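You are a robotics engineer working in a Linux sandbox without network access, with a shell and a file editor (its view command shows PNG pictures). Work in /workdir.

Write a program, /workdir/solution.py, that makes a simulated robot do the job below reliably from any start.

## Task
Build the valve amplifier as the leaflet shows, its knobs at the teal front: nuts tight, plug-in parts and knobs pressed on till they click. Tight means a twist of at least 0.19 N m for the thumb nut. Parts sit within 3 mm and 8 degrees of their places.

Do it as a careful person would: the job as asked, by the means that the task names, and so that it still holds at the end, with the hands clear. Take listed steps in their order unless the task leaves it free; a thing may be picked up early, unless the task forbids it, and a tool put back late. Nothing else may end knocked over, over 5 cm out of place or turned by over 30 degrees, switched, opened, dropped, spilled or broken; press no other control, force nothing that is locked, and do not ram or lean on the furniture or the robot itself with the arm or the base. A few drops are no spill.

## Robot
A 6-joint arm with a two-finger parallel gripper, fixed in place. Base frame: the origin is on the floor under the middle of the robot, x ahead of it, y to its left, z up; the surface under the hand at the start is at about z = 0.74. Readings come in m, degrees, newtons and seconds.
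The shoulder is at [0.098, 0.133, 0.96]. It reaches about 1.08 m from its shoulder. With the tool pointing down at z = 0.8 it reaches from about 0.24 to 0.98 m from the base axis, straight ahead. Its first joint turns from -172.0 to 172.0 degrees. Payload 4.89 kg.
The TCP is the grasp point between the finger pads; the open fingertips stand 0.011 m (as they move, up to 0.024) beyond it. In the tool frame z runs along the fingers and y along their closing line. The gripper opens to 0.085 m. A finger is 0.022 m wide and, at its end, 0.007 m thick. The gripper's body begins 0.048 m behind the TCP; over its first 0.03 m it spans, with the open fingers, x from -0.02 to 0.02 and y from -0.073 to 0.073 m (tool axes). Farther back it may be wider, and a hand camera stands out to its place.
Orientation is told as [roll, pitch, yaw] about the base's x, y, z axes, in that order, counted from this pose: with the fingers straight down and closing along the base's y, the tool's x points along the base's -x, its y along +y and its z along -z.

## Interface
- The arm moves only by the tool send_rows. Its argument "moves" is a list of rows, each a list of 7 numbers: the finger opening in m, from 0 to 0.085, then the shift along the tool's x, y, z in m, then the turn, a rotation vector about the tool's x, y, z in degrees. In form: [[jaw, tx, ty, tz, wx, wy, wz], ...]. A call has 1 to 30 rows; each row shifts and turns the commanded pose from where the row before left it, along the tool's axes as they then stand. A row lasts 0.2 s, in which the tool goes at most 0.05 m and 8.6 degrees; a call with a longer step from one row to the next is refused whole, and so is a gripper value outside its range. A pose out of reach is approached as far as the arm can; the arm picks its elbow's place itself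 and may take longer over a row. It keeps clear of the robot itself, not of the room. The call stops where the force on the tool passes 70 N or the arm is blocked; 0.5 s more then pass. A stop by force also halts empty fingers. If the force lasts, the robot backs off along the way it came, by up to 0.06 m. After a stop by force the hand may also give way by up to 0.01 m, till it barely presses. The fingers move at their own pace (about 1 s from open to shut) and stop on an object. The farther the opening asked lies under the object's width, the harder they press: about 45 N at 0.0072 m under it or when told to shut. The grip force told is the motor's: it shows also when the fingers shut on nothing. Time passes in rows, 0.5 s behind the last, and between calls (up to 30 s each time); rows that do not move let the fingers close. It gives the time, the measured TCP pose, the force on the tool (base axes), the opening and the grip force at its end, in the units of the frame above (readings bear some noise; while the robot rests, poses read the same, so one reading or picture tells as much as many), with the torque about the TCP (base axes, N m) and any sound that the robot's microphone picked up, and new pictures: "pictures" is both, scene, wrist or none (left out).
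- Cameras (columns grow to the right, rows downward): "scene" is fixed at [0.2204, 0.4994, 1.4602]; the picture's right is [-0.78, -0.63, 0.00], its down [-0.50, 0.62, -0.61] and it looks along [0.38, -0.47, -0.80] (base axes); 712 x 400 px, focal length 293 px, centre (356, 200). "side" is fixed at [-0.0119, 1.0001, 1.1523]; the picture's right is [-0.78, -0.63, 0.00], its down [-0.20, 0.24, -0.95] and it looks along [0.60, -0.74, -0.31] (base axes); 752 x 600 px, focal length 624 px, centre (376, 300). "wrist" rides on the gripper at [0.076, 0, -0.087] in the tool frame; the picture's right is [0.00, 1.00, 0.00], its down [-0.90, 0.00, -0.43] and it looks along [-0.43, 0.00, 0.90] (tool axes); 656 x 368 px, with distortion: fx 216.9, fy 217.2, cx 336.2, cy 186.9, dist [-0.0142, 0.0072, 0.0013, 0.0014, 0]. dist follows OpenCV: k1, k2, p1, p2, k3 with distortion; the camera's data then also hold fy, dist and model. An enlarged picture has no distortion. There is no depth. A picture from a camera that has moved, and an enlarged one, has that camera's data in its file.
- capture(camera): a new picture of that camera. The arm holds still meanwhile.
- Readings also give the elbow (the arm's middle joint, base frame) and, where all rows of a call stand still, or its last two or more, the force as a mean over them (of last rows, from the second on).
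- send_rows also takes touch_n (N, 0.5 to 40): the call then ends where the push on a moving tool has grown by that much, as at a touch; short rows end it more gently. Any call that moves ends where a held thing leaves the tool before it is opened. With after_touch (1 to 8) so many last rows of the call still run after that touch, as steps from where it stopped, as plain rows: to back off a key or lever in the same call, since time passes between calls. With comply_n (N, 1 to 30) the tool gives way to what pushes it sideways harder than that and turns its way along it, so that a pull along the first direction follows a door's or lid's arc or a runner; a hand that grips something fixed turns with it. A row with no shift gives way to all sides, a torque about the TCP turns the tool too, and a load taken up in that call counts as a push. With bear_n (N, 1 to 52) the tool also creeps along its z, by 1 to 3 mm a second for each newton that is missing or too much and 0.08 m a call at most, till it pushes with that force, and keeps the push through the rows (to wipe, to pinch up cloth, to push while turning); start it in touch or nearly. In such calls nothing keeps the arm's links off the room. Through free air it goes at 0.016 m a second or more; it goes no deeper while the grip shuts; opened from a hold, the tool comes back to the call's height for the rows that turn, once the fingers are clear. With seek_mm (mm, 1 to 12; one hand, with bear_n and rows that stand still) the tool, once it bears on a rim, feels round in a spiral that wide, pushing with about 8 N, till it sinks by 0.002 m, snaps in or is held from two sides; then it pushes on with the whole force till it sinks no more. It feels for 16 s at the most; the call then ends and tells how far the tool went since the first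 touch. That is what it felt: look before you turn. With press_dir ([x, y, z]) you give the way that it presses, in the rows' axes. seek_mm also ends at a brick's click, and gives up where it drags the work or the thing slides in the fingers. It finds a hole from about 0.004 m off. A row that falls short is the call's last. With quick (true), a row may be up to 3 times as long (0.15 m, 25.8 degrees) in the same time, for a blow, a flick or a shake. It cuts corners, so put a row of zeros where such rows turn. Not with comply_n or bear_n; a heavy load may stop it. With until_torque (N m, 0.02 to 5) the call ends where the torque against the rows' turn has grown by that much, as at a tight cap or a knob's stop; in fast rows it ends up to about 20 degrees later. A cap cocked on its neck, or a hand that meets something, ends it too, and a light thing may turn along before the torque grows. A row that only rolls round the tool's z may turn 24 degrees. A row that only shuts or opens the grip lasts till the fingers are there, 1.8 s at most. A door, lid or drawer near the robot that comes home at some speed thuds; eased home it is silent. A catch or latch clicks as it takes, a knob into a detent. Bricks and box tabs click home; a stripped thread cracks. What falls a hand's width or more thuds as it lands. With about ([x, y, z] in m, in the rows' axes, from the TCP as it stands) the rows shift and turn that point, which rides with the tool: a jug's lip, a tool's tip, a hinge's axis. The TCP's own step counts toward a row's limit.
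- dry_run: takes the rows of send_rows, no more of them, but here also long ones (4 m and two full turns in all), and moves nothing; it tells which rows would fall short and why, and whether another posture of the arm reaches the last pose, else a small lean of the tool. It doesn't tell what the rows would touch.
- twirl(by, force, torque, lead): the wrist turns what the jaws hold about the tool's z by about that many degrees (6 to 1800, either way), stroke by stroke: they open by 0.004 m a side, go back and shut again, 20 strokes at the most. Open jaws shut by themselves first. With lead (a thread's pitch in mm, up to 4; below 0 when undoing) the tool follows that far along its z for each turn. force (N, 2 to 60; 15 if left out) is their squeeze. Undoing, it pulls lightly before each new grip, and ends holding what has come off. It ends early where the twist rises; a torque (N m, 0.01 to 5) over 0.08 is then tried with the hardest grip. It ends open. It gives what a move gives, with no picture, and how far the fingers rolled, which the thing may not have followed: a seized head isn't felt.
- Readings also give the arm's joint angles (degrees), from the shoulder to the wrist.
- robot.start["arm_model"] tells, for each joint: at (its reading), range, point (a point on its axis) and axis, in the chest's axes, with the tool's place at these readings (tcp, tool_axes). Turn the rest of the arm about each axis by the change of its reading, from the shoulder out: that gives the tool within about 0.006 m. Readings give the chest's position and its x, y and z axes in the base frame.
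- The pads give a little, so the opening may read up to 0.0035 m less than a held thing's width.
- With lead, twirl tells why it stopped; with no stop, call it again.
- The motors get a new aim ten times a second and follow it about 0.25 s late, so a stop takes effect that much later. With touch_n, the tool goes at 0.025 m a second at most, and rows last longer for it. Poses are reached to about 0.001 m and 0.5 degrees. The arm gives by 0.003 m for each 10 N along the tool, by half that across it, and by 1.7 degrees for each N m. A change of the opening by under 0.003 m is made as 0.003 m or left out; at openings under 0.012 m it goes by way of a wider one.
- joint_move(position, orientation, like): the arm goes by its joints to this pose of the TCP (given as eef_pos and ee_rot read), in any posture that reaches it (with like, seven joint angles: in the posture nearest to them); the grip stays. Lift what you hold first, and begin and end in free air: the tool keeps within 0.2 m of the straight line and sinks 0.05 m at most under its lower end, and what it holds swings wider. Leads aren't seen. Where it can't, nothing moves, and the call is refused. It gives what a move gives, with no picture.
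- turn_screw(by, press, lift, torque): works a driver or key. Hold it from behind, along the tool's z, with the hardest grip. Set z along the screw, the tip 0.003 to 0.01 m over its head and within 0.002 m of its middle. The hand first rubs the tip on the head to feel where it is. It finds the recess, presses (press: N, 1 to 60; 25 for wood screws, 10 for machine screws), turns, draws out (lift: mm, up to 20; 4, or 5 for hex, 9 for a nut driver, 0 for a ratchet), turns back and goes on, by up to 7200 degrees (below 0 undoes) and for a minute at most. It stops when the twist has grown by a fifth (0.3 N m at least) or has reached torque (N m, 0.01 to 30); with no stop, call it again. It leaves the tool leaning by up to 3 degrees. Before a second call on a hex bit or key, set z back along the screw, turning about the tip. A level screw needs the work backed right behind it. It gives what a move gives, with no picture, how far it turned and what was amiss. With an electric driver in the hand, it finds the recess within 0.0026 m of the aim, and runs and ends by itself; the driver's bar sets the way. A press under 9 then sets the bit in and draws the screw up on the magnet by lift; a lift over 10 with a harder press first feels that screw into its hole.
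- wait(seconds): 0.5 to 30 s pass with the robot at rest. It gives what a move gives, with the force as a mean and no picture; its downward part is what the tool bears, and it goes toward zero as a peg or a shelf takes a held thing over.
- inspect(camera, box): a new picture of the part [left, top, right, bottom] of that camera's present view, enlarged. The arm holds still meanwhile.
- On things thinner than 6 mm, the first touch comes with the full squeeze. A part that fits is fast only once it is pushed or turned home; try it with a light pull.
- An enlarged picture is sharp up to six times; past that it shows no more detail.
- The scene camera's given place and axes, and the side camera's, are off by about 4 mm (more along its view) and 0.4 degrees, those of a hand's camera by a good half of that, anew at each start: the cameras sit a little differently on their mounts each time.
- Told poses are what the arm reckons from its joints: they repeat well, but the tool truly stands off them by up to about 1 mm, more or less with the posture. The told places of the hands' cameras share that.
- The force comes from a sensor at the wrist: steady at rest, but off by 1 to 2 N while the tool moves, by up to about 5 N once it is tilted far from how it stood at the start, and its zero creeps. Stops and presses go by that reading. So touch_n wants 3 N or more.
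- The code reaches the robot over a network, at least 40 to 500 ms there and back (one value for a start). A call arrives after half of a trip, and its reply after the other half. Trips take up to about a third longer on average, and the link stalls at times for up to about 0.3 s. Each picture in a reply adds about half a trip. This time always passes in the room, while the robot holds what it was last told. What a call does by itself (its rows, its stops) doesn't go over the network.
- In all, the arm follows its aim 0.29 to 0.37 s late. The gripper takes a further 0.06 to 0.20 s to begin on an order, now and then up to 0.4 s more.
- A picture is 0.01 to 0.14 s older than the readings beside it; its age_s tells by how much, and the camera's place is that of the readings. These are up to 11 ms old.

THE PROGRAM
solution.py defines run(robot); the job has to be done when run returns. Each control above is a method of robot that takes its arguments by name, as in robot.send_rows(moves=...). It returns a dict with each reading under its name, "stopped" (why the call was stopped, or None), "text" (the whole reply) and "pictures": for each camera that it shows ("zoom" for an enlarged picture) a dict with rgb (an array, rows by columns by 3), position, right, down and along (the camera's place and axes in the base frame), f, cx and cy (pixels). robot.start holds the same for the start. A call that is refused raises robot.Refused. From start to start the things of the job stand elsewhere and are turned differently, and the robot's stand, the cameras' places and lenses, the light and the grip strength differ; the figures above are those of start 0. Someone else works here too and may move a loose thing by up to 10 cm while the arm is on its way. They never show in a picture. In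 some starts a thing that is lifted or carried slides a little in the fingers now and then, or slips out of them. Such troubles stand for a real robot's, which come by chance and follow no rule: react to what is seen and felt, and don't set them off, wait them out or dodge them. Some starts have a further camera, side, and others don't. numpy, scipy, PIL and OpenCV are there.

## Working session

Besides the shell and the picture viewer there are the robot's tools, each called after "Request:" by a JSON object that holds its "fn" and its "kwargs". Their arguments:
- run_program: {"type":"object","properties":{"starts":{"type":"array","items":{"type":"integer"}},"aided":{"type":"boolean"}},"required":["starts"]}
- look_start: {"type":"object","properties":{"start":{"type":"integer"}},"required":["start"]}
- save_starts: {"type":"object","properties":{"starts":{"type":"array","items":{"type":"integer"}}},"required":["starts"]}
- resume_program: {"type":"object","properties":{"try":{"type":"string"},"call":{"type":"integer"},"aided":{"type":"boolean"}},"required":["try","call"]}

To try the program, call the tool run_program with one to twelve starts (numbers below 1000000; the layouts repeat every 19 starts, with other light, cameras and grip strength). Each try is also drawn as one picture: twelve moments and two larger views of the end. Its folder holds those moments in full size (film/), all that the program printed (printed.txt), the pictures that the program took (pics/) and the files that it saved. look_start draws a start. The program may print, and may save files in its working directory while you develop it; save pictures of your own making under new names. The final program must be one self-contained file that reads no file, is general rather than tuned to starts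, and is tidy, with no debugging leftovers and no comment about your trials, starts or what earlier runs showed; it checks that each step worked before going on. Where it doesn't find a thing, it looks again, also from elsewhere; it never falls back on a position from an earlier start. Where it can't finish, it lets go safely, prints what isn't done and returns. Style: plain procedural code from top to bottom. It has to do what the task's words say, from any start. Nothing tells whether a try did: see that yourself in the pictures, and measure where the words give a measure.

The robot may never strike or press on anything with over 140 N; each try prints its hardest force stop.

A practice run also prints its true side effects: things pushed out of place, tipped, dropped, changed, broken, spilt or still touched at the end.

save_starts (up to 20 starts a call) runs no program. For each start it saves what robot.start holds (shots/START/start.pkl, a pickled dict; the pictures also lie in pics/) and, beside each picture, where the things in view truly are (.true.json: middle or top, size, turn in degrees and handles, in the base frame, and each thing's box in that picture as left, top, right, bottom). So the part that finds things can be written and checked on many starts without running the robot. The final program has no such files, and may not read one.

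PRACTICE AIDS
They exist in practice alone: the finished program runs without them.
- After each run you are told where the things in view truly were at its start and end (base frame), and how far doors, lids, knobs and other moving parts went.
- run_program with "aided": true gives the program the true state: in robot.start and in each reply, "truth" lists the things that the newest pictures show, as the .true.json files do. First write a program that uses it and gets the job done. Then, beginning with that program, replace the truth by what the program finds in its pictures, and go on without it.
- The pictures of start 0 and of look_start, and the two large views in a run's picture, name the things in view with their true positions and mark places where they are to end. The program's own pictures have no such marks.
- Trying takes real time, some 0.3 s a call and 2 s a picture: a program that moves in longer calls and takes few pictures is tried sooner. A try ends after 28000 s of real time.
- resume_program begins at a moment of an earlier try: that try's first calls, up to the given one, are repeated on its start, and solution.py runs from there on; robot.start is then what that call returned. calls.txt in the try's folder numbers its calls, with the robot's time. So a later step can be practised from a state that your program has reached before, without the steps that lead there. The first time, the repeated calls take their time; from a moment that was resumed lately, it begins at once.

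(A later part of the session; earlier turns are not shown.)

```bash
cd /workdir; cat dev/p0_debug.py dev/inject.py dev/build.py dev/drops.py dev/rv.py dev/pp.py dev/offline.py dev/mock.py dev/ed.py; python3 dev/drops.py 031
```

```text
# DEBUG BEGIN
import time
def _f(x):
    if isinstance(x, np.ndarray) and x.shape == (4, 4):
        return '<' + ' '.join(f'{v:.1f}' for v in x[:3, 3] * 1000) + '|' + ' '.join(f'{v:.1f}' for v in turn_of(x)) + '>'
    if isinstance(x, (np.ndarray, list, tuple)):
        return '[' + ' '.join(_f(v) for v in x) + ']'
    if isinstance(x, (float, np.floating)):
        return f'{x:.2f}' if abs(x) > 0.02 or x == 0 else f'{x:.4f}'
    return str(x)
def log(*a):
    with open('log.txt', 'a') as f:
        f.write(f"{S['reply'].get('clock', 0):6.0f} c{S.get('calls', 0)} " + ' '.join(_f(x) for x in a) + '\n')
    if a[0] in ('found', 'plan') and TRUTH and mounted():
        T = a[3] if a[0] == 'found' else min([t for t in S['things'] if t['kind'] == a[1] and t['seat'] is None], key=lambda t: t['known'] is False)['T']
        c = [t for l in TRUTH for t in l if a[1] in t['name']]
        if c and a[0] == 'found':
            t = min(c[::-1], key=lambda t: round(np.linalg.norm(middle_of(a[1], T) - t['centre']), 3))
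            log('  truth', (middle_of(a[1], T) - t['centre']) / MM, {k: t[k] for k in t if k not in ('name', 'box', 'handles')})
    if a[0] in ('DONE', 'trouble'):
        import pickle
        pickle.dump({k: S[k] for k in S if k not in ('robot', 'reply', 'lens')}, open(f"S_{S.get('calls', 0)}.pkl", 'wb'))
def snap(name, view, items, others=()):
    S['snaps'] = S.get('snaps', 0) + 1
    im = np.clip(view['rgb'][..., ::-1] * 1.2, 0, 255).astype(np.uint8)
    for shape, T in items:
        p, w = visible_edges(shape, T, view, others)
        if len(p) == 0: continue
        n, o, s = find_edges(view, apply(T, p), w @ T[:3, :3].T, 1.0)
        for (u, v), oo, ss in zip(project(view, apply(T, p))[0], o, s):
            cv2.circle(im, (int(u * 16), int(v * 16)), 14, (0, 255, 255) if abs(oo) < 1.3 and ss > .5 else (255, 0, 255), -1, cv2.LINE_AA, 4)
    cv2.imwrite(f"d{S['reply'].get('clock', 0):04.0f}_{S['snaps']}_{name}.jpg", im[::-1, ::-1])
def snap_face(face):
    S['snaps'] = S.get('snaps', 0) + 1
    cv2.imwrite(f"d{S['reply'].get('clock', 0):04.0f}_{S['snaps']}_face.jpg", np.clip(face[::-1] ** 2, 0, 255).astype(np.uint8))
INJECT = None
TRUTH = []
class _Count:
    def __init__(self, robot): self._r = robot
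    def __getattr__(self, k):
        v = getattr(self._r, k)
        if k in ('start', 'Refused'): return v
        def call(**kw):
            r = INJECT(self._r, kw) if k == 'send_rows' and INJECT else v(**kw)
            if r.get('truth'): TRUTH.append(r['truth']); del TRUTH[:-14]
            S['calls'] = S.get('calls', 0) + 1
            odd = {q: r[q] for q in r if q not in ('eef_pos','ee_rot','contact_force','ft_torque','width','grip_force','joint angles','stopped','text','pictures','elbow','chest position','chest axes','truth','clock','mean force','fingers rolled','strokes') and not q.startswith(('joints allow','stopped in'))}
            if r.get('stopped') and 'changed by as much' not in r['stopped']: odd['stopped'] = r['stopped']
            if odd and k != 'inspect': log('   !', k, str(odd)[:400])
            return r
        return call
_run = run
def run(robot):
    try:
        _run(_Count(robot))
    finally:
        log('cpu', time.process_time())
# DEBUG END

# dev: drop things on purpose
_st = {'lift': None, 'left': None, 'rng': None, 'step': None}
RATE = {'board': 0.3, 'plate': 0.3}
def INJECT(robot, kw):
    if _st['rng'] is None:
        _st['rng'] = np.random.default_rng(int(abs(robot.start['pictures']['scene']['position'][0]) * 1e6) + int(robot.start['pictures']['scene']['rgb'][::9, ::9].sum()))
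    rng = _st['rng']
    if S['held'] is not None and _st['lift'] is not S['picked']:
        _st['lift'] = S['picked']
        fresh = _st['step'] != (S['kind'], S['seat'].tobytes())
        _st['left'] = rng.uniform(0.05, 0.55) if fresh and rng.random() < RATE.get(S['kind'], 0.4) else None
    if S['held'] is None or _st['left'] is None or 'bear_n' in kw:
        return robot.send_rows(**kw)
    rows = kw['moves']
    for i, row in enumerate(rows):
        _st['left'] -= np.linalg.norm(row[1:4])
        if _st['left'] < 0:
            _st['left'], _st['step'] = None, (S['kind'], S['seat'].tobytes())
            more = (rows[i:i + 3] + [[0] * 7] * 3)[:3]
            if i > 26:
                robot.send_rows(moves=rows[:i]); S['calls'] += 1; rows, i = rows[i:], 0
            r = robot.send_rows(**dict(kw, moves=rows[:i] + [[S['width'] + 0.008, *m[1:]] for m in more]))
            log('INJECTED', S['kind'], inv(S['chassis']) @ pose(np.array(r['eef_pos']) - (0, 0, 0.024)))
            return dict(r, stopped='the held thing left the tool')
    return robot.send_rows(**kw)
import sys,re
parts=['p1_motion','p2_shapes','p3_fit','p4_parts','p5_plan','p6_find','p7_job']
src=''.join(open(f'/workdir/dev/{p}.py').read() for p in parts)
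if 'final' in sys.argv:
    src=''.join(l for l in src.splitlines(True) if not re.match(r'\s*(log|snap|snap_face)\(',l))
else:
    src+=open('/workdir/dev/p0_debug.py').read()
    if len(sys.argv)>1: src+=open(sys.argv[1]).read()
open('/workdir/solution.py','w').write(src)
compile(src,'solution','exec')
print(len(src.splitlines()),'lines')
import sys,glob,re
for r in sorted(glob.glob(f'/workdir/runs/{sys.argv[1]}_*')):
    try: L=open(r+'/log.txt').read().splitlines()
    except: continue
    for i,l in enumerate(L):
        if 'INJECTED' in l or ('slipped' in l and 'INJECTED' not in ' '.join(L[max(0,i-3):i])):
            w=l.split(); out=[];t0=float(w[0]);ok=False
            for m in L[i+1:]:
                v=m.split()
                if v[2]=='DONE': ok=True;break
                if v[2]=='INJECTED': ok='again';break
                if v[2]=='found' and v[3]==w[3]: out.append('F'+v[4]+'@'+v[1])
                if v[2]=='truth' and out and out[-1][0]=='F': out[-1]+='/%.0f'%sum(float(x)**2 for x in re.findall(r'[-\d.]+',m.split('truth')[1].split(']')[0]))**.5
                if v[2]=='trouble' and 'slipped' not in m: out.append('T')
                if v[2]=='plan': out.append('P' if v[4]=='True' else 'p')
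            print(r[-2:],w[1],w[3][:5],''.join(re.findall(r'<[^|]*',l))[1:] if 'INJ' in l else 'REAL',ok,round(float(v[0])-t0),' '.join(out[:7]))
# dev: rebuild views from a run's pictures
import json,glob,pickle
exec(open('/workdir/dev/devlib.py').read())
exec(open('/workdir/dev/p7_job.py').read())
log=lambda *a:None
snap=lambda *a:None
snap_face=lambda *a:None
def load_state(run,call):
    fs=sorted(glob.glob(f'/workdir/runs/{run}/S_*.pkl'),key=lambda f:int(f.split('_')[-1][:-4]))
    fs=[f for f in fs if int(f.split('_')[-1][:-4])<=call] or fs[:1]
    S.update(pickle.load(open(fs[-1],'rb')))
def pic_of(run,call):
    calls=[int(l.split()[0]) for l in open(f'/workdir/runs/{run}/calls.txt') if 'inspect' in l]
    fs=sorted(glob.glob(f'/workdir/runs/{run}/pics/*_zoom.png'),key=lambda f:int(f.split('/')[-1].split('_')[0]))
    return fs[calls.index(call)]
def load_view(run,call,opening=0.085):
    f=pic_of(run,call)
    j=json.load(open(f[:-3]+'json'))
    j['rgb']=cv2.imread(f)[...,::-1].copy()
    S['reply']={'width':opening}
    return make_view(j,True)
exec(open('/workdir/dev/rv.py').read())
import sys,os
fs=[]
for a in sys.argv[1:]:
    s,c=a.split(':'); r=os.path.basename(sorted(glob.glob(f'/workdir/runs/*_start{s}'))[-1])
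    calls=[int(l.split()[0]) for l in open(f'/workdir/runs/{r}/calls.txt') if 'inspect' in l]
    c=[k for k in calls if k>=int(c)][0]
    im=np.clip(cv2.imread(pic_of(r,c))[::-1,::-1]*1.2,0,255).astype(np.uint8); im=cv2.resize(im,(500,280),interpolation=cv2.INTER_AREA)
    cv2.putText(im,f'{s}:{c}',(3,14),0,0.5,(0,255,255),1); fs.append(im)
while len(fs)%3: fs.append(fs[0]*0)
cv2.imwrite('/tmp/m.png',np.vstack([np.hstack(fs[k:k+3]) for k in range(0,len(fs),3)]))
import sys,glob,pickle,os,time
os.makedirs('/tmp/off',exist_ok=True);os.chdir('/tmp/off')
exec(open('/workdir/solution.py').read())
np.set_printoptions(precision=3,suppress=True,linewidth=200)
def log(*a): pass
def setup(n):
    d=pickle.load(open(glob.glob(f'/workdir/runs/01[12]_start{n}/data.pkl')[0],'rb'))
    class R: start=d['start']
    S.clear();S.update(robot=R, things=[], clutter=[], rests=[], kind='board', lost={}, refuted=[], held=None, jaw=OPEN, table=0.74, tint=np.array([85.0, 115.0, 140.0]),twist=np.eye(4), certainty=np.diag(np.repeat([2, 0.4], 3) ** -2.0), looks=1, surveys=0, studied=None,dice=np.random.default_rng(0),doubt=0)
    learn_arm(d['start']);note(d['start']);return d
def do_survey(n):
    global move,take_tiles
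    d=setup(n);m0=move;k=[0]
    def move(*a,**kw): k[0]+=1;return {'pictures':{'wrist':d['wide'][0]}}
    take_tiles=lambda places:[make_view(p,True) for p in d['tiles']]
    t=t1=time.time();survey();c=S['centre'];move=m0
    tc=np.mean([t['centre'] for t in d['truth'] if t['name'] in('amplifier board','top plate','amplifier chassis')],0)
    L=[T for s,T in S['clutter'] if s is SOLID['leaflet']]
    pl=[t for t in S['things'] if t['kind']=='plate'][0]
    print(n,'kit err',round(np.linalg.norm((c-tc)[:2])*1000),'looks',k[0],'things',len(S['things']),'leaf',[np.round(apply(inv(yawed(T[:3,3],heading(T[:3,0]))),pl['T'][:3,3])*1000) for T in L],'t',round(t1-t),round(time.time()-t1))
    print('   ',[(t['kind'][:3],squared_up(t['T']),round(min(np.linalg.norm(middle_of(t['kind'],t['T'])-u['centre']) for u in d['truth'])*1000,1)) for t in S['things'] if t['kind'] in BLOCKS])
    pickle.dump({k:S[k] for k in ('things','clutter','rests','bare','twist','centre')},open(f'/tmp/sv{n}.pkl','wb'))
rt=lambda a,b: route(a,b) or detour(a,b)
def do_plan(n,turn=0):
    setup(n);S.update(pickle.load(open(f'/tmp/sv{n}.pkl','rb')));S['aim']=hand_pose(S['centre']*(.7,.7,0)+(0,0,1.05),heading(S['centre']))
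    ch=loose('chassis')[0];ch['seat']=np.eye(4);S['chassis']=ch['T'];out=[];t0=time.time();tr=0
    for t in S['things']:
        if t['kind'] in('relay','capacitor','regulator'): t['T']=yawed(middle_of(t['kind'],t['T']),turn)@pose(-middle_of(t['kind'],t['T']))@t['T'] if turn%180==0 or t['kind']=='relay' else t['T']
    for kind,*p in STEPS:
        seat=pose(np.array(p)*MM);s=kind[:3]
        for i in range(5):
            th=loose(kind)[0]
            try: G,w,goal,direct=next_move(th,S['chassis']@seat)
            except TypeError as e: s+='!!';break
            lean=np.degrees(np.arccos(np.clip(-(th['T']@G)[2,2],-1,1)));fr=room(th['T']@G,w+.014,standing(th))*1000;fg=room(goal@G,w+.004,standing(th))*1000
            if lean>5 or not direct or min(fr,fg)<3: s+=f"({lean:.0f},{fr:.0f},{fg:.0f})"
            t1=time.time()
            if rt(S['aim'],raised(th['T']@G,.06)) is None: s+='?a'
            S.update(held=th,grip=inv(G),width=w)
            if rt(raised(th['T']@G,.04),raised(goal@G,FITS[kind][0]*MM if direct else .025)) is None: s+='?b'
            tr+=time.time()-t1
            S['held']=None;th['T']=goal;S['aim']=S['tool']=raised(goal@G,.06)
            if direct: th['seat']=inv(S['chassis'])@goal;break
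        if len(s)>3: out.append(s)
    print(n,f't{time.time()-t0:.0f}/{tr:.0f}',' '.join(out),flush=True)
if __name__=='__main__':
    for n in range(int(sys.argv[2]),19,2):
        do_survey(n) if sys.argv[1]=='s' else do_plan(n,int(sys.argv[3]))
# thin kinematic mock: only for catching crashes
import sys,pickle,numpy as np,os,cv2
from scipy.spatial.transform import Rotation as Rt
n=int(sys.argv[1]) if len(sys.argv)>1 else 8
import glob
d=pickle.load(open(glob.glob(f'/workdir/runs/01[12]_start{n}/data.pkl')[0],'rb'))
D=np.diag([-1.,1,-1])
class R:
    class Refused(Exception): pass
    start=d['start']
    def __init__(s):
        s.T=np.eye(4);s.T[:3,:3]=Rt.from_euler('xyz',s.start['ee_rot'],degrees=True).as_matrix()@D;s.T[:3,3]=s.start['eef_pos'];s.w=.085
        p=s.start['pictures']['wrist'];C=np.eye(4);C[:3,:3]=np.array([p['right'],p['down'],p['along']]).T;C[:3,3]=p['position'];s.M=np.linalg.inv(s.T)@C
    def rep(s,**k): return dict(eef_pos=s.T[:3,3].tolist(),ee_rot=Rt.from_matrix(s.T[:3,:3]@D).as_euler('xyz',degrees=True).tolist(),contact_force=[0,0,0],ft_torque=[0,0,0],width=s.w,grip_force=0,stopped=None,text='',clock=0,**{'joint angles':[0]*7},**k)
    def send_rows(s,moves,**k):
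        assert 1<=len(moves)<=30
        for m in moves:
            assert np.linalg.norm(m[1:4])<=.05 and np.linalg.norm(m[4:])<=8.6,m
            X=np.eye(4);X[:3,:3]=Rt.from_rotvec(m[4:],degrees=True).as_matrix();X[:3,3]=m[1:4];s.T=s.T@X;s.w=max(m[0],.02)
        return s.rep()
    def twirl(s,**k): return s.rep()
    def wait(s,**k): return s.rep()
    def inspect(s,camera,box):
        C=s.T@s.M;k=368/(box[3]-box[1]);p=s.start['pictures']['wrist']
        return {'pictures':{'zoom':dict(rgb=np.full((368,int(k*(box[2]-box[0])),3),100,np.uint8),position=C[:3,3],right=C[:3,0],down=C[:3,1],along=C[:3,2],f=p['f']*k,cx=(p['cx']-box[0])*k,cy=(p['cy']-box[1])*k)}}
os.makedirs('/tmp/mock',exist_ok=True);os.chdir('/tmp/mock')
g={};exec(open('/workdir/solution.py').read(),g);g['run'](R())
import re
def sub(f,a,b,n=1):
    p=f'/workdir/dev/{f}.py'; s=open(p).read()
    assert s.count(a)>=1,(f,a[:60])
    assert n!=1 or s.count(a)==1,(f,'multiple',a[:60])
    open(p,'w').write(s.replace(a,b))
def subfn(f,name,new):
    p=f'/workdir/dev/{f}.py'; s=open(p).read()
    m=re.search(r'^def '+name+r'\(.*?(?=^\n\n(?:def |@|# ---|[A-Z_]+ = )|\Z)',s,re.S|re.M)
    assert m,name
    open(p,'w').write(s[:m.start()]+new.strip('\n')+'\n'+s[m.end():])
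58 c77 capac 24.1 161.8 76.5 True 79 F1.42@c88/1 p P
58 c210 regul 168.5 27.9 53.5 True 84 F1.33@c221/3 p P
58 c267 relay -145.9 -12.9 52.0 False 579 F1.01@c278/6 T F0.97@c289/4 T F0.90@c300/6 T F0.81@c311/5
61 c52 board 25.3 -1.3 95.0 False 790 F0.75@c89/23 T T T T T T
63 c294 sleev 81.9 -48.4 101.8 True 42 F1.36@c301/2 P
63 c323 sleev -96.7 -18.7 96.5 True 55 F1.42@c334/1 P
63 c574 valve -24.7 -0.8 140.8 True 52 F1.17@c585/2 P
63 c729 knob 35.9 -39.4 120.6 True 423 F1.49@c740/2 p p p p p p
68 c52 board -5.6 13.7 110.0 False 752 T T T T T T T
69 c178 regul -128.8 -200.9 26.2 True 79 F1.37@c189/1 p P
69 c437 nut 144.1 66.7 103.3 True 227 F1.41@c448 P
69 c529 valve 98.3 104.2 140.6 False 26 F0.90@c540/269 T T T T T T
70 c126 the REAL True 363 T T T P
70 c376 regul -189.4 -258.0 54.1 True 81 F1.43@c387/0 p P
70 c491 the REAL True 54 P
70 c536 sleev -80.6 48.0 97.9 False 28 F1.33@c547/1 T T T T T T
71 c92 capac -37.9 -173.4 22.9 True 70 F0.95@c103/210 T F0.83@c116/1 P
71 c171 capac 49.6 32.1 112.2 True 101 F1.07@c182/2 p p P
71 c296 relay -45.8 -163.3 101.4 True 92 F1.26@c307/1 p P
71 c351 sleev -81.4 -48.6 101.9 True 52 F1.05@c362/1 P
71 c388 sleev 270.6 -88.1 117.0 True 49 F1.39@c399/1 P
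71 c425 sleev 132.4 160.1 92.6 True 78 F1.42@c436/1 p P
72 c106 capac -49.4 32.9 77.1 True 176 F0.79@c117/195 T F0.78@c130/106 T p p P
72 c570 sleev -80.8 48.0 102.6 True 69 F0.87@c577/27 T F0.93@c590/2 P
73 c51 board -177.3 112.7 137.5 True 56 F1.16@c58/2 P
73 c171 capac -20.4 -55.7 113.0 True 85 F1.45@c182/2 p P
73 c316 sleev -81.2 -47.4 102.5 True 70 F1.14@c327/2 P
73 c376 sleev 80.7 -47.5 35.4 False 36 F1.17@c385/2 T T T T T T
74 c204 regul -94.2 -194.5 115.3 True 55 F1.29@c215/1 P
74 c380 nut 32.9 5.0 104.0 True 233 F1.37@c391 P
74 c437 nut 124.5 -45.4 103.9 True 212 F1.45@c448 P
74 c531 nut 81.2 47.8 75.2 True 227 F1.13@c542 P
74 c581 valve 129.5 63.5 140.2 True 83 F1.05@c592/2 T F1.18@c605/1 F0.86@c605/4 P
74 c677 knob 0.1 -39.1 143.7 True 83 F1.11@c688/1 p P
75 c54 board 25.4 -0.7 89.6 True 49 F1.24@c65/1 P
75 c100 capac 187.9 -163.8 26.2 True 323 F0.91@c111/237 T F0.97@c150/1 P F0.82@c169/250 T F0.77@c182/318
75 c160 the REAL True 214 T T p T p P
75 c450 sleev -43.0 20.5 96.1 True 61 F1.48@c461/1 P
75 c597 nut 62.0 113.7 103.8 True 239 F1.44@c608 P
75 c658 nut 68.6 49.1 103.0 True 236 F1.39@c669 P
75 c774 the REAL True 303 p p P
75 c885 valve 25.3 -0.6 117.2 False 143 F1.01@c896/0 T F0.91@c909/158 T F0.84@c922/19 T F0.86@c935/211
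```

```bash
cd /workdir; ls runs | tail -30; ls runs/031_start69 | head -30
```

```text
022_start42
022_start43
022_start44
022_start45
022_start47
022_start48
022_start49
022_start52
023_start39
024_start0
024_start12
024_start42
025_start38
026_start38
027_start41
028_start41
029_start41
030_start38
031_start58
031_start61
031_start63
031_start67
031_start68
031_start69
031_start70
031_start71
031_start72
031_start73
031_start74
031_start75
S_116.pkl
S_149.pkl
S_169.pkl
S_180.pkl
S_222.pkl
S_277.pkl
S_294.pkl
S_311.pkl
S_326.pkl
S_341.pkl
S_360.pkl
S_395.pkl
S_430.pkl
S_439.pkl
S_487.pkl
S_522.pkl
S_531.pkl
S_540.pkl
S_541.pkl
S_542.pkl
S_543.pkl
S_544.pkl
S_545.pkl
S_546.pkl
S_547.pkl
S_548.pkl
S_549.pkl
S_550.pkl
S_58.pkl
calls.txt
```

```bash
cd /workdir; cp -r dev /tmp/dev_ctx5; show(){ awk -v a=$2 -v b=$3 '{c=substr($2,2)+0} c>=a && c<=b' runs/031_start$1/log.txt | cut -c1-260; }; echo ==69; show 69 515 545; echo ==70; show 70 120 175;  echo; show 70 486 553; echo ==73; show 73 356 392
```

```text
==69
  1521 c517    ! twirl {'stopped': 'the twist at the wrist rose to the torque asked for'}
  1536 c517 twirl 28.00 the twist at the wrist rose to the torque asked for <-0.7 0.5 -0.0|0.3 -0.2 -17.6> 37.20
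  1539 c520 nut 0.80 <0.4 0.1 0.3|-0.0 0.5 0.0>
  1541 c522 DONE nut
  1541 c522 plan valve True <0.0 0.0 64.2|23.5 178.5 0.0> <558.4 416.2 765.0|0.0 0.0 44.9>
  1545 c524 confirm valve 0.70 0.67 [-1.19 2.51 -0.0000]
  1550 c527 shut valve 21.20 22.00 43.50 [-0.40 -0.50 0.70]
  1550 c528 held 0.65 [-0.45 0.30 -0.0036] [0.25 1.04 0.0187]
  1552 c529 INJECTED valve <98.3 104.2 140.6|0.0 -0.0 90.1>
  1552 c530    ! send_rows {'heard': 'thud', 'stopped': 'the held thing left the tool'}
  1555 c531 trouble the valve slipped out of the fingers
  1566 c540 on assembly [[0.90 <-0.2 0.1 1.4|0.3 -0.8 -0.0>] [0.84 <-0.7 0.4 19.9|-0.1 0.9 0.4>] [0.84 <-0.5 0.8 31.6|-0.1 0.5 -0.0>]]
  1566 c540 in holder [0.44 0.28]
  1566 c540 found valve 0.90 <558.5 416.4 766.4|-0.4 -0.8 -90.2>
  1566 c540   truth [-157.68 216.79 26.39] {'centre': [0.716, 0.2, 0.774], 'size': [0.022, 0.022, 0.068], 'yaw': -120.0, 'tilt': 0, 'foot_top_z': [0.74, 0.809]}
  1566 c540 trouble no view of the valve is within reach
  1568 c541 trouble no view of the valve is within reach
  1569 c542 trouble no view of the valve is within reach
  1570 c543 trouble no view of the valve is within reach
  1571 c544 trouble no view of the valve is within reach
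  1572 c545 trouble no view of the valve is within reach
==70
   261 c122 shut capacitor 22.10 22.00 37.70 [-0.80 1.20 0.40]
   261 c123 held 0.54 [0.39 0.53 -1.59] [-0.12 -0.28 0.02]
   263 c125    ! send_rows {'stopped': 'stopped in row 24: the held thing left the tool; the commanded pose is now the measured one'}
   270 c126 trouble the capacitor slipped out of the fingers
   283 c135 on assembly [[0.63 <-16.8 -2.1 9.1|2.1 91.3 -2.1>] [0.62 <-3.7 -10.9 0.3|1.4 -0.0 176.6>] [0.59 <-128.1 -38.7 11.3|3.2 89.4 -3.2>]]
   319 c159 on assembly [[0.86 <-0.3 -1.5 11.9|0.6 -0.5 -0.4>] [0.80 <-0.6 -1.2 20.1|-0.4 -0.6 0.3>] [0.76 <-0.3 -1.5 2.4|0.2 -0.8 -0.1>]]
   319 c159 found capacitor 0.86 <385.9 -634.4 776.6|-0.7 -1.0 -177.0>
   319 c159   truth [-99.07 -5.23 10.83] {'centre': [0.485, -0.629, 0.78], 'size': [0.022, 0.022, 0.029], 'yaw': -39.0, 'tilt': 0, 'foot_top_z': [0.765, 0.794]}
   328 c163 confirm capacitor 0.37 0.36 [3.79 6.53 28.17]
   328 c163 trouble the capacitor is not where it was
   340 c172 on assembly [[0.60 <15.2 -2.2 10.5|-127.6 1.6 125.6>] [0.57 <-123.7 -52.8 8.9|-7.5 90.2 7.4>] [0.55 <-98.4 -38.7 7.5|-125.5 3.8 125.5>]]

   938 c488 shut sleeve 14.00 15.00 37.60 [0.10 0.60 0.60]
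   938 c489 held 0.70 [-0.68 0.47 0.40] [-0.63 -0.0046 0.0038]
   938 c490    ! send_rows {'stopped': 'stopped in row 5: the held thing left the tool; the commanded pose is now the measured one'}
   942 c491 trouble the sleeve slipped out of the fingers
   954 c500 on assembly [[0.82 <-26.3 6.2 -1.1|-0.7 -3.5 177.1>] [0.78 <-79.2 47.9 0.5|-0.6 1.5 176.5>] [0.71 <2.9 30.7 -2.0|-2.0 0.1 176.5>]]
   954 c500 found sleeve 1.47 <292.4 -575.2 747.2|-92.5 50.6 92.5>
   954 c500   truth [0.21 0.07 0.22] {'centre': [0.283, -0.561, 0.747], 'size': [0.015, 0.015, 0.034], 'yaw': 33.0, 'tilt': 90, 'foot_top_z': [0.737, 0.757]}
   963 c504 confirm sleeve 0.68 0.98 [0.35 -0.21 0.0000]
   963 c504 plan sleeve True <0.0 0.0 41.5|155.9 90.0 0.0> <350.1 -554.9 764.7|0.0 -0.0 63.4>
   968 c506 confirm sleeve 0.96 0.97 [-0.42 -0.46 0.0000]
   974 c509 shut sleeve 14.00 15.00 37.80 [0.40 0.10 1.00]
   974 c510 held 0.70 [-0.60 0.50 0.14] [-0.43 -0.0099 -0.0038]
   979 c513 deck 0.78 <0.5 -1.5 0.0|-0.0 0.0 1.4>
   981 c515 grip sleeve 0.61 0.61 [0.25 -0.0003 -0.46] [-0.11 -0.0077 -0.0013]
   984 c517 lower 46.30 [0.90 0.00 0.60] True
   984 c518    ! send_rows {'the tool went since the first touch': [-0.0014, -0.0015, -0.0464], 'stopped': 'stopped in row 5: it sank and bears again, or is held from two sides; the commanded pose is now the measured one'}
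   991 c518 press 10 {'seek_mm': 4} <-1.8 0.5 -0.2|0.3 0.4 -0.0> [0.50 0.40 1.20] False stopped in row 5: it sank and bears again, or is held from two sides; the commanded pose is now the measured one
   993 c519 lower -0.20 [0.70 0.40 1.10] True
   996 c521 DONE sleeve
  1005 c525 confirm sleeve 0.68 0.98 [0.43 -0.14 -0.0000]
  1005 c525 plan sleeve True <0.0 0.0 41.5|23.5 178.5 0.0> <517.9 -637.7 764.7|0.0 0.0 -40.3>
  1008 c527 confirm sleeve 0.93 0.97 [-0.35 0.05 0.0000]
  1014 c530 shut sleeve 14.80 15.00 37.40 [1.00 -0.20 0.90]
  1014 c531 held 0.67 [-0.56 0.49 0.26] [-0.73 -0.13 0.0063]
  1018 c534 deck 0.86 <0.4 -0.2 0.0|-0.0 -0.0 0.2>
  1020 c536 grip sleeve 0.70 0.69 [-0.0164 0.04 0.04] [0.0194 0.08 -0.0006]
  1020 c536 INJECTED sleeve <-80.6 48.0 97.9|-0.0 -0.0 175.1>
  1020 c537    ! send_rows {'stopped': 'the held thing left the tool'}
  1023 c538 trouble the sleeve slipped out of the fingers
  1034 c547 on assembly [[1.33 <0.6 0.7 0.3|0.0 0.4 -0.0>] [1.08 <0.7 0.8 10.7|0.9 -0.4 0.0>] [0.89 <0.6 0.5 17.2|-0.1 0.3 0.2>]]
  1034 c547 found sleeve 1.33 <517.1 -638.0 765.0|0.6 -0.0 -175.1>
  1034 c547   truth [0.95 0.97 0.03] {'centre': [0.516, -0.639, 0.782], 'size': [0.015, 0.015, 0.034], 'yaw': -96.0, 'tilt': 0, 'foot_top_z': [0.765, 0.799]}
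  1034 c547 trouble no view of the sleeve is within reach
  1037 c548 trouble no view of the sleeve is within reach
  1038 c549 trouble no view of the sleeve is within reach
  1039 c550 trouble no view of the sleeve is within reach
  1040 c551 trouble no view of the sleeve is within reach
  1041 c552 trouble no view of the sleeve is within reach
  1042 c553 trouble no view of the sleeve is within reach
==73
   776 c357 lower -1.09 [1.50 0.20 1.10] True
   787 c363 confirm sleeve 0.88 0.98 [-0.72 0.31 -0.0000]
   787 c363 plan sleeve True <0.0 0.0 41.5|23.5 -178.5 -0.0> <319.5 356.9 766.0|0.0 0.0 23.6>
   791 c365 confirm sleeve 0.98 0.97 [0.13 -0.28 -0.0000]
   798 c368 shut sleeve 13.90 15.00 37.10 [0.20 0.00 0.20]
   798 c369 held 0.78 [-0.89 0.16 0.81] [-0.14 -0.10 -0.0002]
   802 c372 deck 0.90 <0.2 0.1 -0.0|-0.0 0.0 -0.2>
   804 c374 grip sleeve 0.71 0.20 [-0.05 0.0086 -2.32] [-0.0030 -0.07 -0.0001]
   806 c376 INJECTED sleeve <80.7 -47.5 35.4|0.0 -0.0 111.6>
   806 c377    ! send_rows {'stopped': 'the held thing left the tool'}
   816 c378 trouble the sleeve slipped out of the fingers
   828 c385 on assembly [[1.17 <-1.2 -0.1 0.0|0.0 0.0 -0.0>] [1.17 <-1.2 -0.0 10.8|-0.4 0.8 -0.0>] [1.11 <-0.8 0.4 17.6|-0.7 -0.3 0.1>]]
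   828 c385 found sleeve 1.17 <319.6 358.1 766.0|0.1 -0.0 -111.6>
   828 c385   truth [-1.37 1.05 0.99] {'centre': [0.321, 0.357, 0.782], 'size': [0.015, 0.015, 0.034], 'yaw': -164.0, 'tilt': 0, 'foot_top_z': [0.765, 0.799]}
   828 c385 trouble no view of the sleeve is within reach
   830 c386 trouble no view of the sleeve is within reach
   832 c387 trouble no view of the sleeve is within reach
   833 c388 trouble no view of the sleeve is within reach
   834 c389 trouble no view of the sleeve is within reach
   835 c390 trouble no view of the sleeve is within reach
   836 c391 trouble no view of the sleeve is within reach
   837 c392 trouble no view of the sleeve is within reach
```

```bash
cd /workdir; python3 dev/pp.py 69:532 69:534 69:538 70:539 70:543 73:379 73:383 75:888 75:898
```

```text
(no output)
```

View /tmp/m.png

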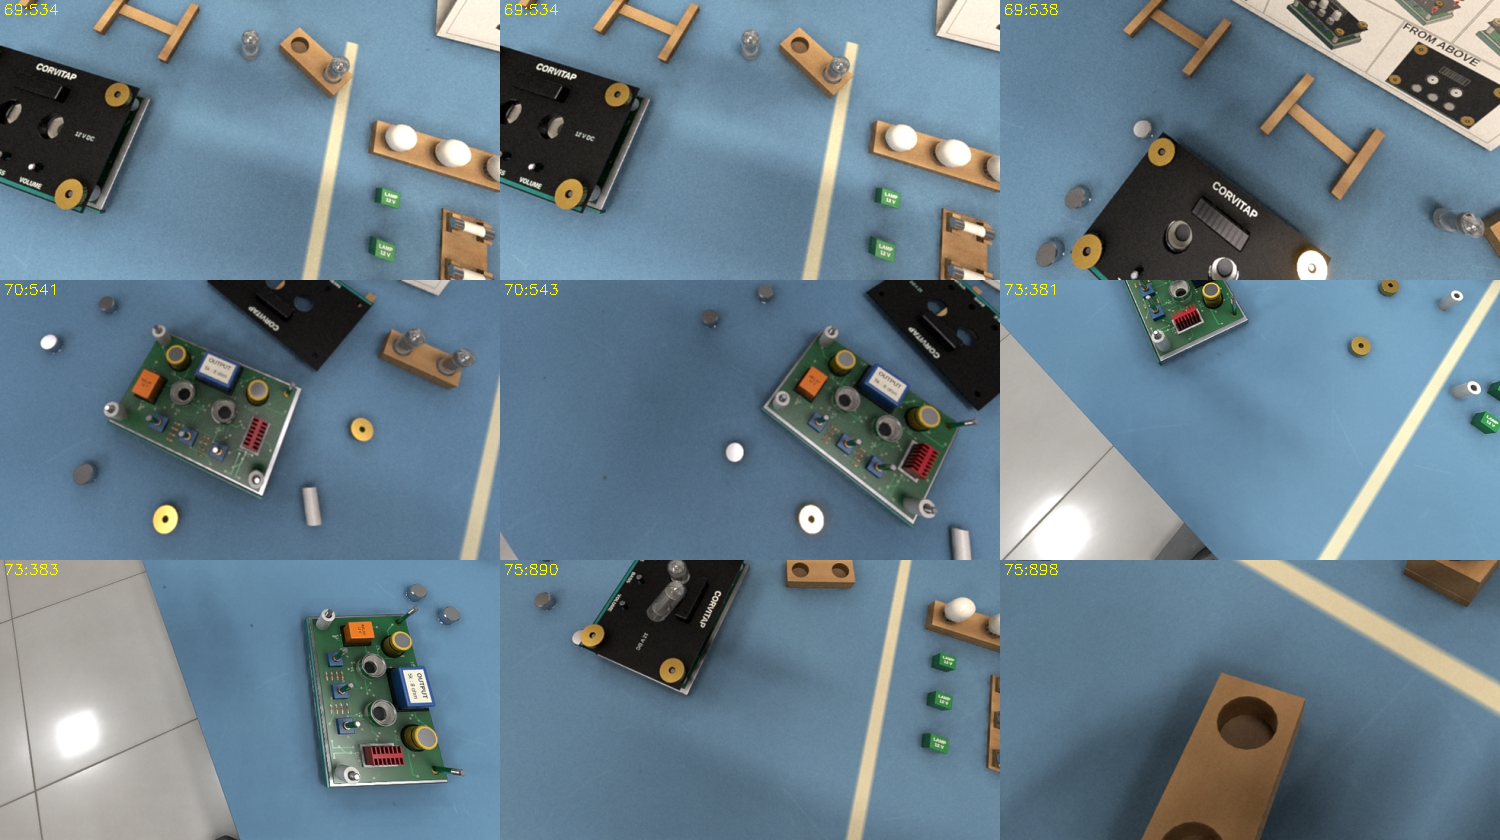

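```bash
cd /workdir; show(){ awk -v a=$2 -v b=$3 '{c=substr($2,2)+0} c>=a && c<=b' runs/031_start$1/log.txt | cut -c1-200 | grep -v 'on assembly'; }; echo ==71; show 71 425 520|head -40; echo ==72; show 72 570 680|head -40; echo ==58; show 58 265 300
```

```text
==71
   778 c425 INJECTED sleeve <132.4 160.1 92.6|-0.0 -0.0 162.9>
   778 c426    ! send_rows {'stopped': 'the held thing left the tool'}
   781 c427 trouble the sleeve slipped out of the fingers
   792 c436 found sleeve 1.42 <350.9 -744.5 747.5|2.5 90.0 -2.5>
   792 c436   truth [-0.11 -0.41 0.47] {'centre': [0.368, -0.745, 0.747], 'size': [0.015, 0.015, 0.034], 'yaw': 87.0, 'tilt': 90, 'foot_top_z': [0.737, 0.757]}
   801 c440 confirm sleeve 0.77 0.98 [-0.17 0.42 0.0000]
   801 c440 plan sleeve False <-20.1 0.0 29.3|0.0 135.0 0.0> <436.3 -581.6 740.0|0.0 0.0 -40.0>
   804 c442 confirm sleeve 0.97 0.97 [-0.12 0.65 0.0000]
   810 c445 shut sleeve 14.00 15.00 36.50 [-1.80 -1.90 -1.60]
   810 c446 held 0.94 [-0.04 0.17 -0.74] [-0.58 0.44 0.55]
   819 c449 lower -0.11 [-0.40 1.50 0.10] True
   831 c455 confirm sleeve 0.81 0.98 [2.01 -0.84 -0.0000]
   831 c455 plan sleeve True <0.0 0.0 41.5|0.0 180.0 0.0> <662.7 -513.8 765.0|0.0 -0.0 -42.9>
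   834 c457 confirm sleeve 0.95 0.97 [-0.16 -0.04 0.0000]
   839 c460 shut sleeve 14.00 15.00 37.00 [-0.40 1.30 0.40]
   839 c461 held 0.78 [-0.27 0.12 0.14] [0.41 -0.32 0.0025]
   844 c464 deck 0.86 <0.7 0.0 -0.0|-0.0 0.0 -0.1>
   845 c466 grip sleeve 0.81 0.73 [-0.0016 0.09 -0.0135] [0.02 -0.03 0.0009]
   853 c468 lower -0.20 [0.30 0.50 0.10] True
   856 c470 DONE sleeve
   856 c470 trouble the sleeve cannot be gripped where it lies
   868 c479 found sleeve 0.93 <555.7 -477.0 772.2|-21.1 87.7 21.3>
   868 c479   truth [-0.20 -0.26 0.33] {'centre': [0.571, -0.469, 0.772], 'size': [0.015, 0.015, 0.034], 'yaw': -63.0, 'tilt': 90, 'foot_top_z': [0.762, 0.782]}
   876 c483 confirm sleeve 0.80 0.98 [-0.06 0.18 0.21]
   876 c483 trouble the sleeve cannot be gripped where it lies
   888 c492 found sleeve 0.77 <578.1 -465.8 764.2|-0.4 0.6 0.0>
   888 c492   truth [7.25 3.27 9.16] {'centre': [0.571, -0.469, 0.772], 'size': [0.015, 0.015, 0.034], 'yaw': -63.0, 'tilt': 90, 'foot_top_z': [0.762, 0.782]}
   897 c496 confirm sleeve 0.35 0.90 [-0.22 0.48 0.20]
   897 c496 trouble the sleeve is not where it was
   908 c505 found sleeve 0.78 <535.3 -480.5 764.0|0.1 -1.3 0.0>
   908 c505   truth [-36.07 -11.56 8.99] {'centre': [0.571, -0.469, 0.772], 'size': [0.015, 0.015, 0.034], 'yaw': -63.0, 'tilt': 90, 'foot_top_z': [0.762, 0.782]}
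   916 c509 confirm sleeve 0.34 0.27 [-3.72 1.55 -0.06]
   916 c509 trouble the sleeve is not where it was
   927 c518 found sleeve 0.84 <506.7 -474.4 765.0|2.7 -1.7 -0.3>
   927 c518   truth [27.18 -5.22 -0.08] {'centre': [0.479, -0.47, 0.782], 'size': [0.015, 0.015, 0.034], 'yaw': 95.0, 'tilt': 0, 'foot_top_z': [0.765, 0.799]}
==72
  1073 c570 INJECTED sleeve <-80.8 48.0 102.6|0.0 -0.0 85.9>
  1073 c571    ! send_rows {'stopped': 'the held thing left the tool'}
  1077 c572 trouble the sleeve slipped out of the fingers
  1083 c577 found sleeve 0.87 <537.2 501.4 762.8|-0.3 1.2 -0.0>
  1083 c577   truth [17.52 -20.51 -2.16] {'centre': [0.52, 0.522, 0.782], 'size': [0.015, 0.015, 0.034], 'yaw': 1.0, 'tilt': 0, 'foot_top_z': [0.765, 0.799]}
  1092 c581 confirm sleeve 0.36 0.70 [-0.59 1.13 -0.57]
  1092 c581 trouble the sleeve is not where it was
  1103 c590 found sleeve 0.93 <598.9 364.1 773.0|-78.1 62.9 78.4>
  1103 c590   truth [1.23 -1.32 -0.97] {'centre': [0.594, 0.382, 0.774], 'size': [0.015, 0.015, 0.034], 'yaw': -149.0, 'tilt': 97, 'foot_top_z': [0.762, 0.786]}
  1107 c592 confirm sleeve 0.84 0.97 [-0.56 0.26 2.24]
  1117 c596 confirm sleeve 0.89 0.98 [0.34 0.09 0.0000]
  1117 c596 plan sleeve True <0.0 0.0 41.5|90.0 -155.9 -0.0> <616.5 528.8 765.6|0.0 0.0 -10.9>
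  1120 c598 confirm sleeve 0.95 0.97 [-0.23 -0.37 -0.0000]
  1125 c601 shut sleeve 14.50 15.00 41.60 [-0.70 0.20 0.40]
  1125 c602 held 0.66 [-0.04 0.20 0.37] [0.44 -0.17 -0.0065]
  1130 c605 deck 0.85 <0.8 -0.5 -0.0|-0.0 -0.0 -0.4>
  1132 c607 grip sleeve 0.69 0.68 [-0.0144 0.07 0.02] [-0.12 -0.0081 0.0001]
  1140 c609 lower -0.10 [-0.80 -0.60 0.60] True
  1142 c611 DONE sleeve
  1142 c611 trouble the sleeve cannot be gripped where it lies
  1154 c620 found sleeve 0.76 <606.3 125.6 748.1|-0.0 90.0 0.0>
  1154 c620   truth [91.27 -234.38 -33.94] {'centre': [0.532, 0.36, 0.782], 'size': [0.015, 0.015, 0.034], 'yaw': 130.0, 'tilt': 0, 'foot_top_z': [0.765, 0.799]}
  1163 c624 confirm sleeve 0.23 0.08 [2.25 1.08 -0.0000]
  1163 c624 trouble the sleeve is not where it was
  1175 c633 found sleeve 0.85 <869.1 -14.0 748.1|-69.4 69.2 69.4>
  1175 c633   truth [275.08 -379.04 -25.94] {'centre': [0.594, 0.382, 0.774], 'size': [0.015, 0.015, 0.034], 'yaw': -149.0, 'tilt': 97, 'foot_top_z': [0.762, 0.786]}
  1183 c637 confirm sleeve 0.41 0.98 [0.60 -1.37 -0.0000]
  1183 c637 trouble the sleeve is not where it was
  1195 c646 found sleeve 0.85 <859.4 13.5 748.1|0.4 90.0 -0.4>
  1195 c646   truth [282.36 -368.69 -25.94] {'centre': [0.594, 0.382, 0.774], 'size': [0.015, 0.015, 0.034], 'yaw': -149.0, 'tilt': 97, 'foot_top_z': [0.762, 0.786]}
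  1203 c650 confirm sleeve 0.31 0.98 [4.02 1.37 0.0000]
  1203 c650 trouble the sleeve is not where it was
  1215 c659 found sleeve 0.77 <1046.2 209.2 748.1|-69.9 68.9 69.9>
  1215 c659   truth [451.93 -155.82 -25.94] {'centre': [0.594, 0.382, 0.774], 'size': [0.015, 0.015, 0.034], 'yaw': -149.0, 'tilt': 97, 'foot_top_z': [0.762, 0.786]}
  1218 c661 confirm sleeve 0.36 0.36 [8.47 0.85 0.0000]
  1218 c661 trouble the sleeve is not where it was
  1228 c670 found sleeve 0.88 <1044.3 -13.3 748.1|-67.1 70.6 67.1>
  1228 c670   truth [451.16 -378.30 -25.94] {'centre': [0.594, 0.382, 0.774], 'size': [0.015, 0.015, 0.034], 'yaw': -149.0, 'tilt': 97, 'foot_top_z': [0.762, 0.786]}
  1242 c678 confirm sleeve 0.35 0.98 [6.65 4.53 -0.0000]
  1242 c678 trouble the sleeve is not where it was
==58
   543 c265 shut relay 26.90 27.00 36.80 [-0.30 -0.30 0.10]
   543 c266 held 0.97 [0.32 0.38 -0.84] [0.04 1.98 -0.11]
   545 c267 INJECTED relay <-145.9 -12.9 52.0|0.0 -0.0 -3.6>
   545 c268    ! send_rows {'stopped': 'the held thing left the tool'}
   549 c269 trouble the relay slipped out of the fingers
   564 c278 found relay 1.01 <445.9 -582.6 750.2|-58.0 75.8 58.0>
   564 c278   truth [2.26 0.97 -5.84] {'centre': [0.447, -0.571, 0.756], 'size': [0.02, 0.027, 0.026], 'yaw': 9.0, 'tilt': 79, 'foot_top_z': [0.74, 0.773]}
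   567 c280 confirm relay 0.30 0.94 [3.84 22.68 -0.0000]
   567 c280 trouble the relay is not where it was
   581 c289 found relay 0.97 <450.1 -570.9 766.2|179.1 -17.5 -0.0>
   581 c289   truth [3.08 0.15 -2.84] {'centre': [0.447, -0.571, 0.756], 'size': [0.02, 0.027, 0.026], 'yaw': 9.0, 'tilt': 79, 'foot_top_z': [0.74, 0.773]}
   585 c291 confirm relay 0.30 0.94 [-1.65 -12.17 -12.50]
   585 c291 trouble the relay is not where it was
   598 c300 found relay 0.90 <451.8 -558.0 750.2|80.4 61.3 -80.4>
   598 c300   truth [1.37 0.48 -5.84] {'centre': [0.447, -0.571, 0.756], 'size': [0.02, 0.027, 0.026], 'yaw': 9.0, 'tilt': 79, 'foot_top_z': [0.74, 0.773]}
```

```bash
cd /workdir; tail -n 4 runs/031_start7[12]/log.txt | cut -c1-200; python3 dev/pp.py 58:271 58:279 58:290 61:55 61:57 61:90 68:55 68:57 68:59
```

```text
==> runs/031_start71/log.txt <==
  1139 c661   truth [-23.67 -85.76 -0.43] {'centre': [0.571, -0.469, 0.772], 'size': [0.015, 0.015, 0.034], 'yaw': -63.0, 'tilt': 90, 'foot_top_z': [0.762, 0.782]}
  1148 c665 confirm sleeve 0.53 0.43 [-3.65 5.93 -0.03]
  1148 c665 trouble the sleeve cannot be gripped where it lies
  1151 c666 cpu 111.35

==> runs/031_start72/log.txt <==
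  1390 c780   truth [76.17 -233.74 -33.94] {'centre': [0.532, 0.36, 0.782], 'size': [0.015, 0.015, 0.034], 'yaw': 130.0, 'tilt': 0, 'foot_top_z': [0.765, 0.799]}
  1399 c784 confirm sleeve 0.23 0.08 [-0.68 0.42 -0.0000]
  1399 c784 trouble the sleeve is not where it was
  1400 c785 cpu 191.89
```

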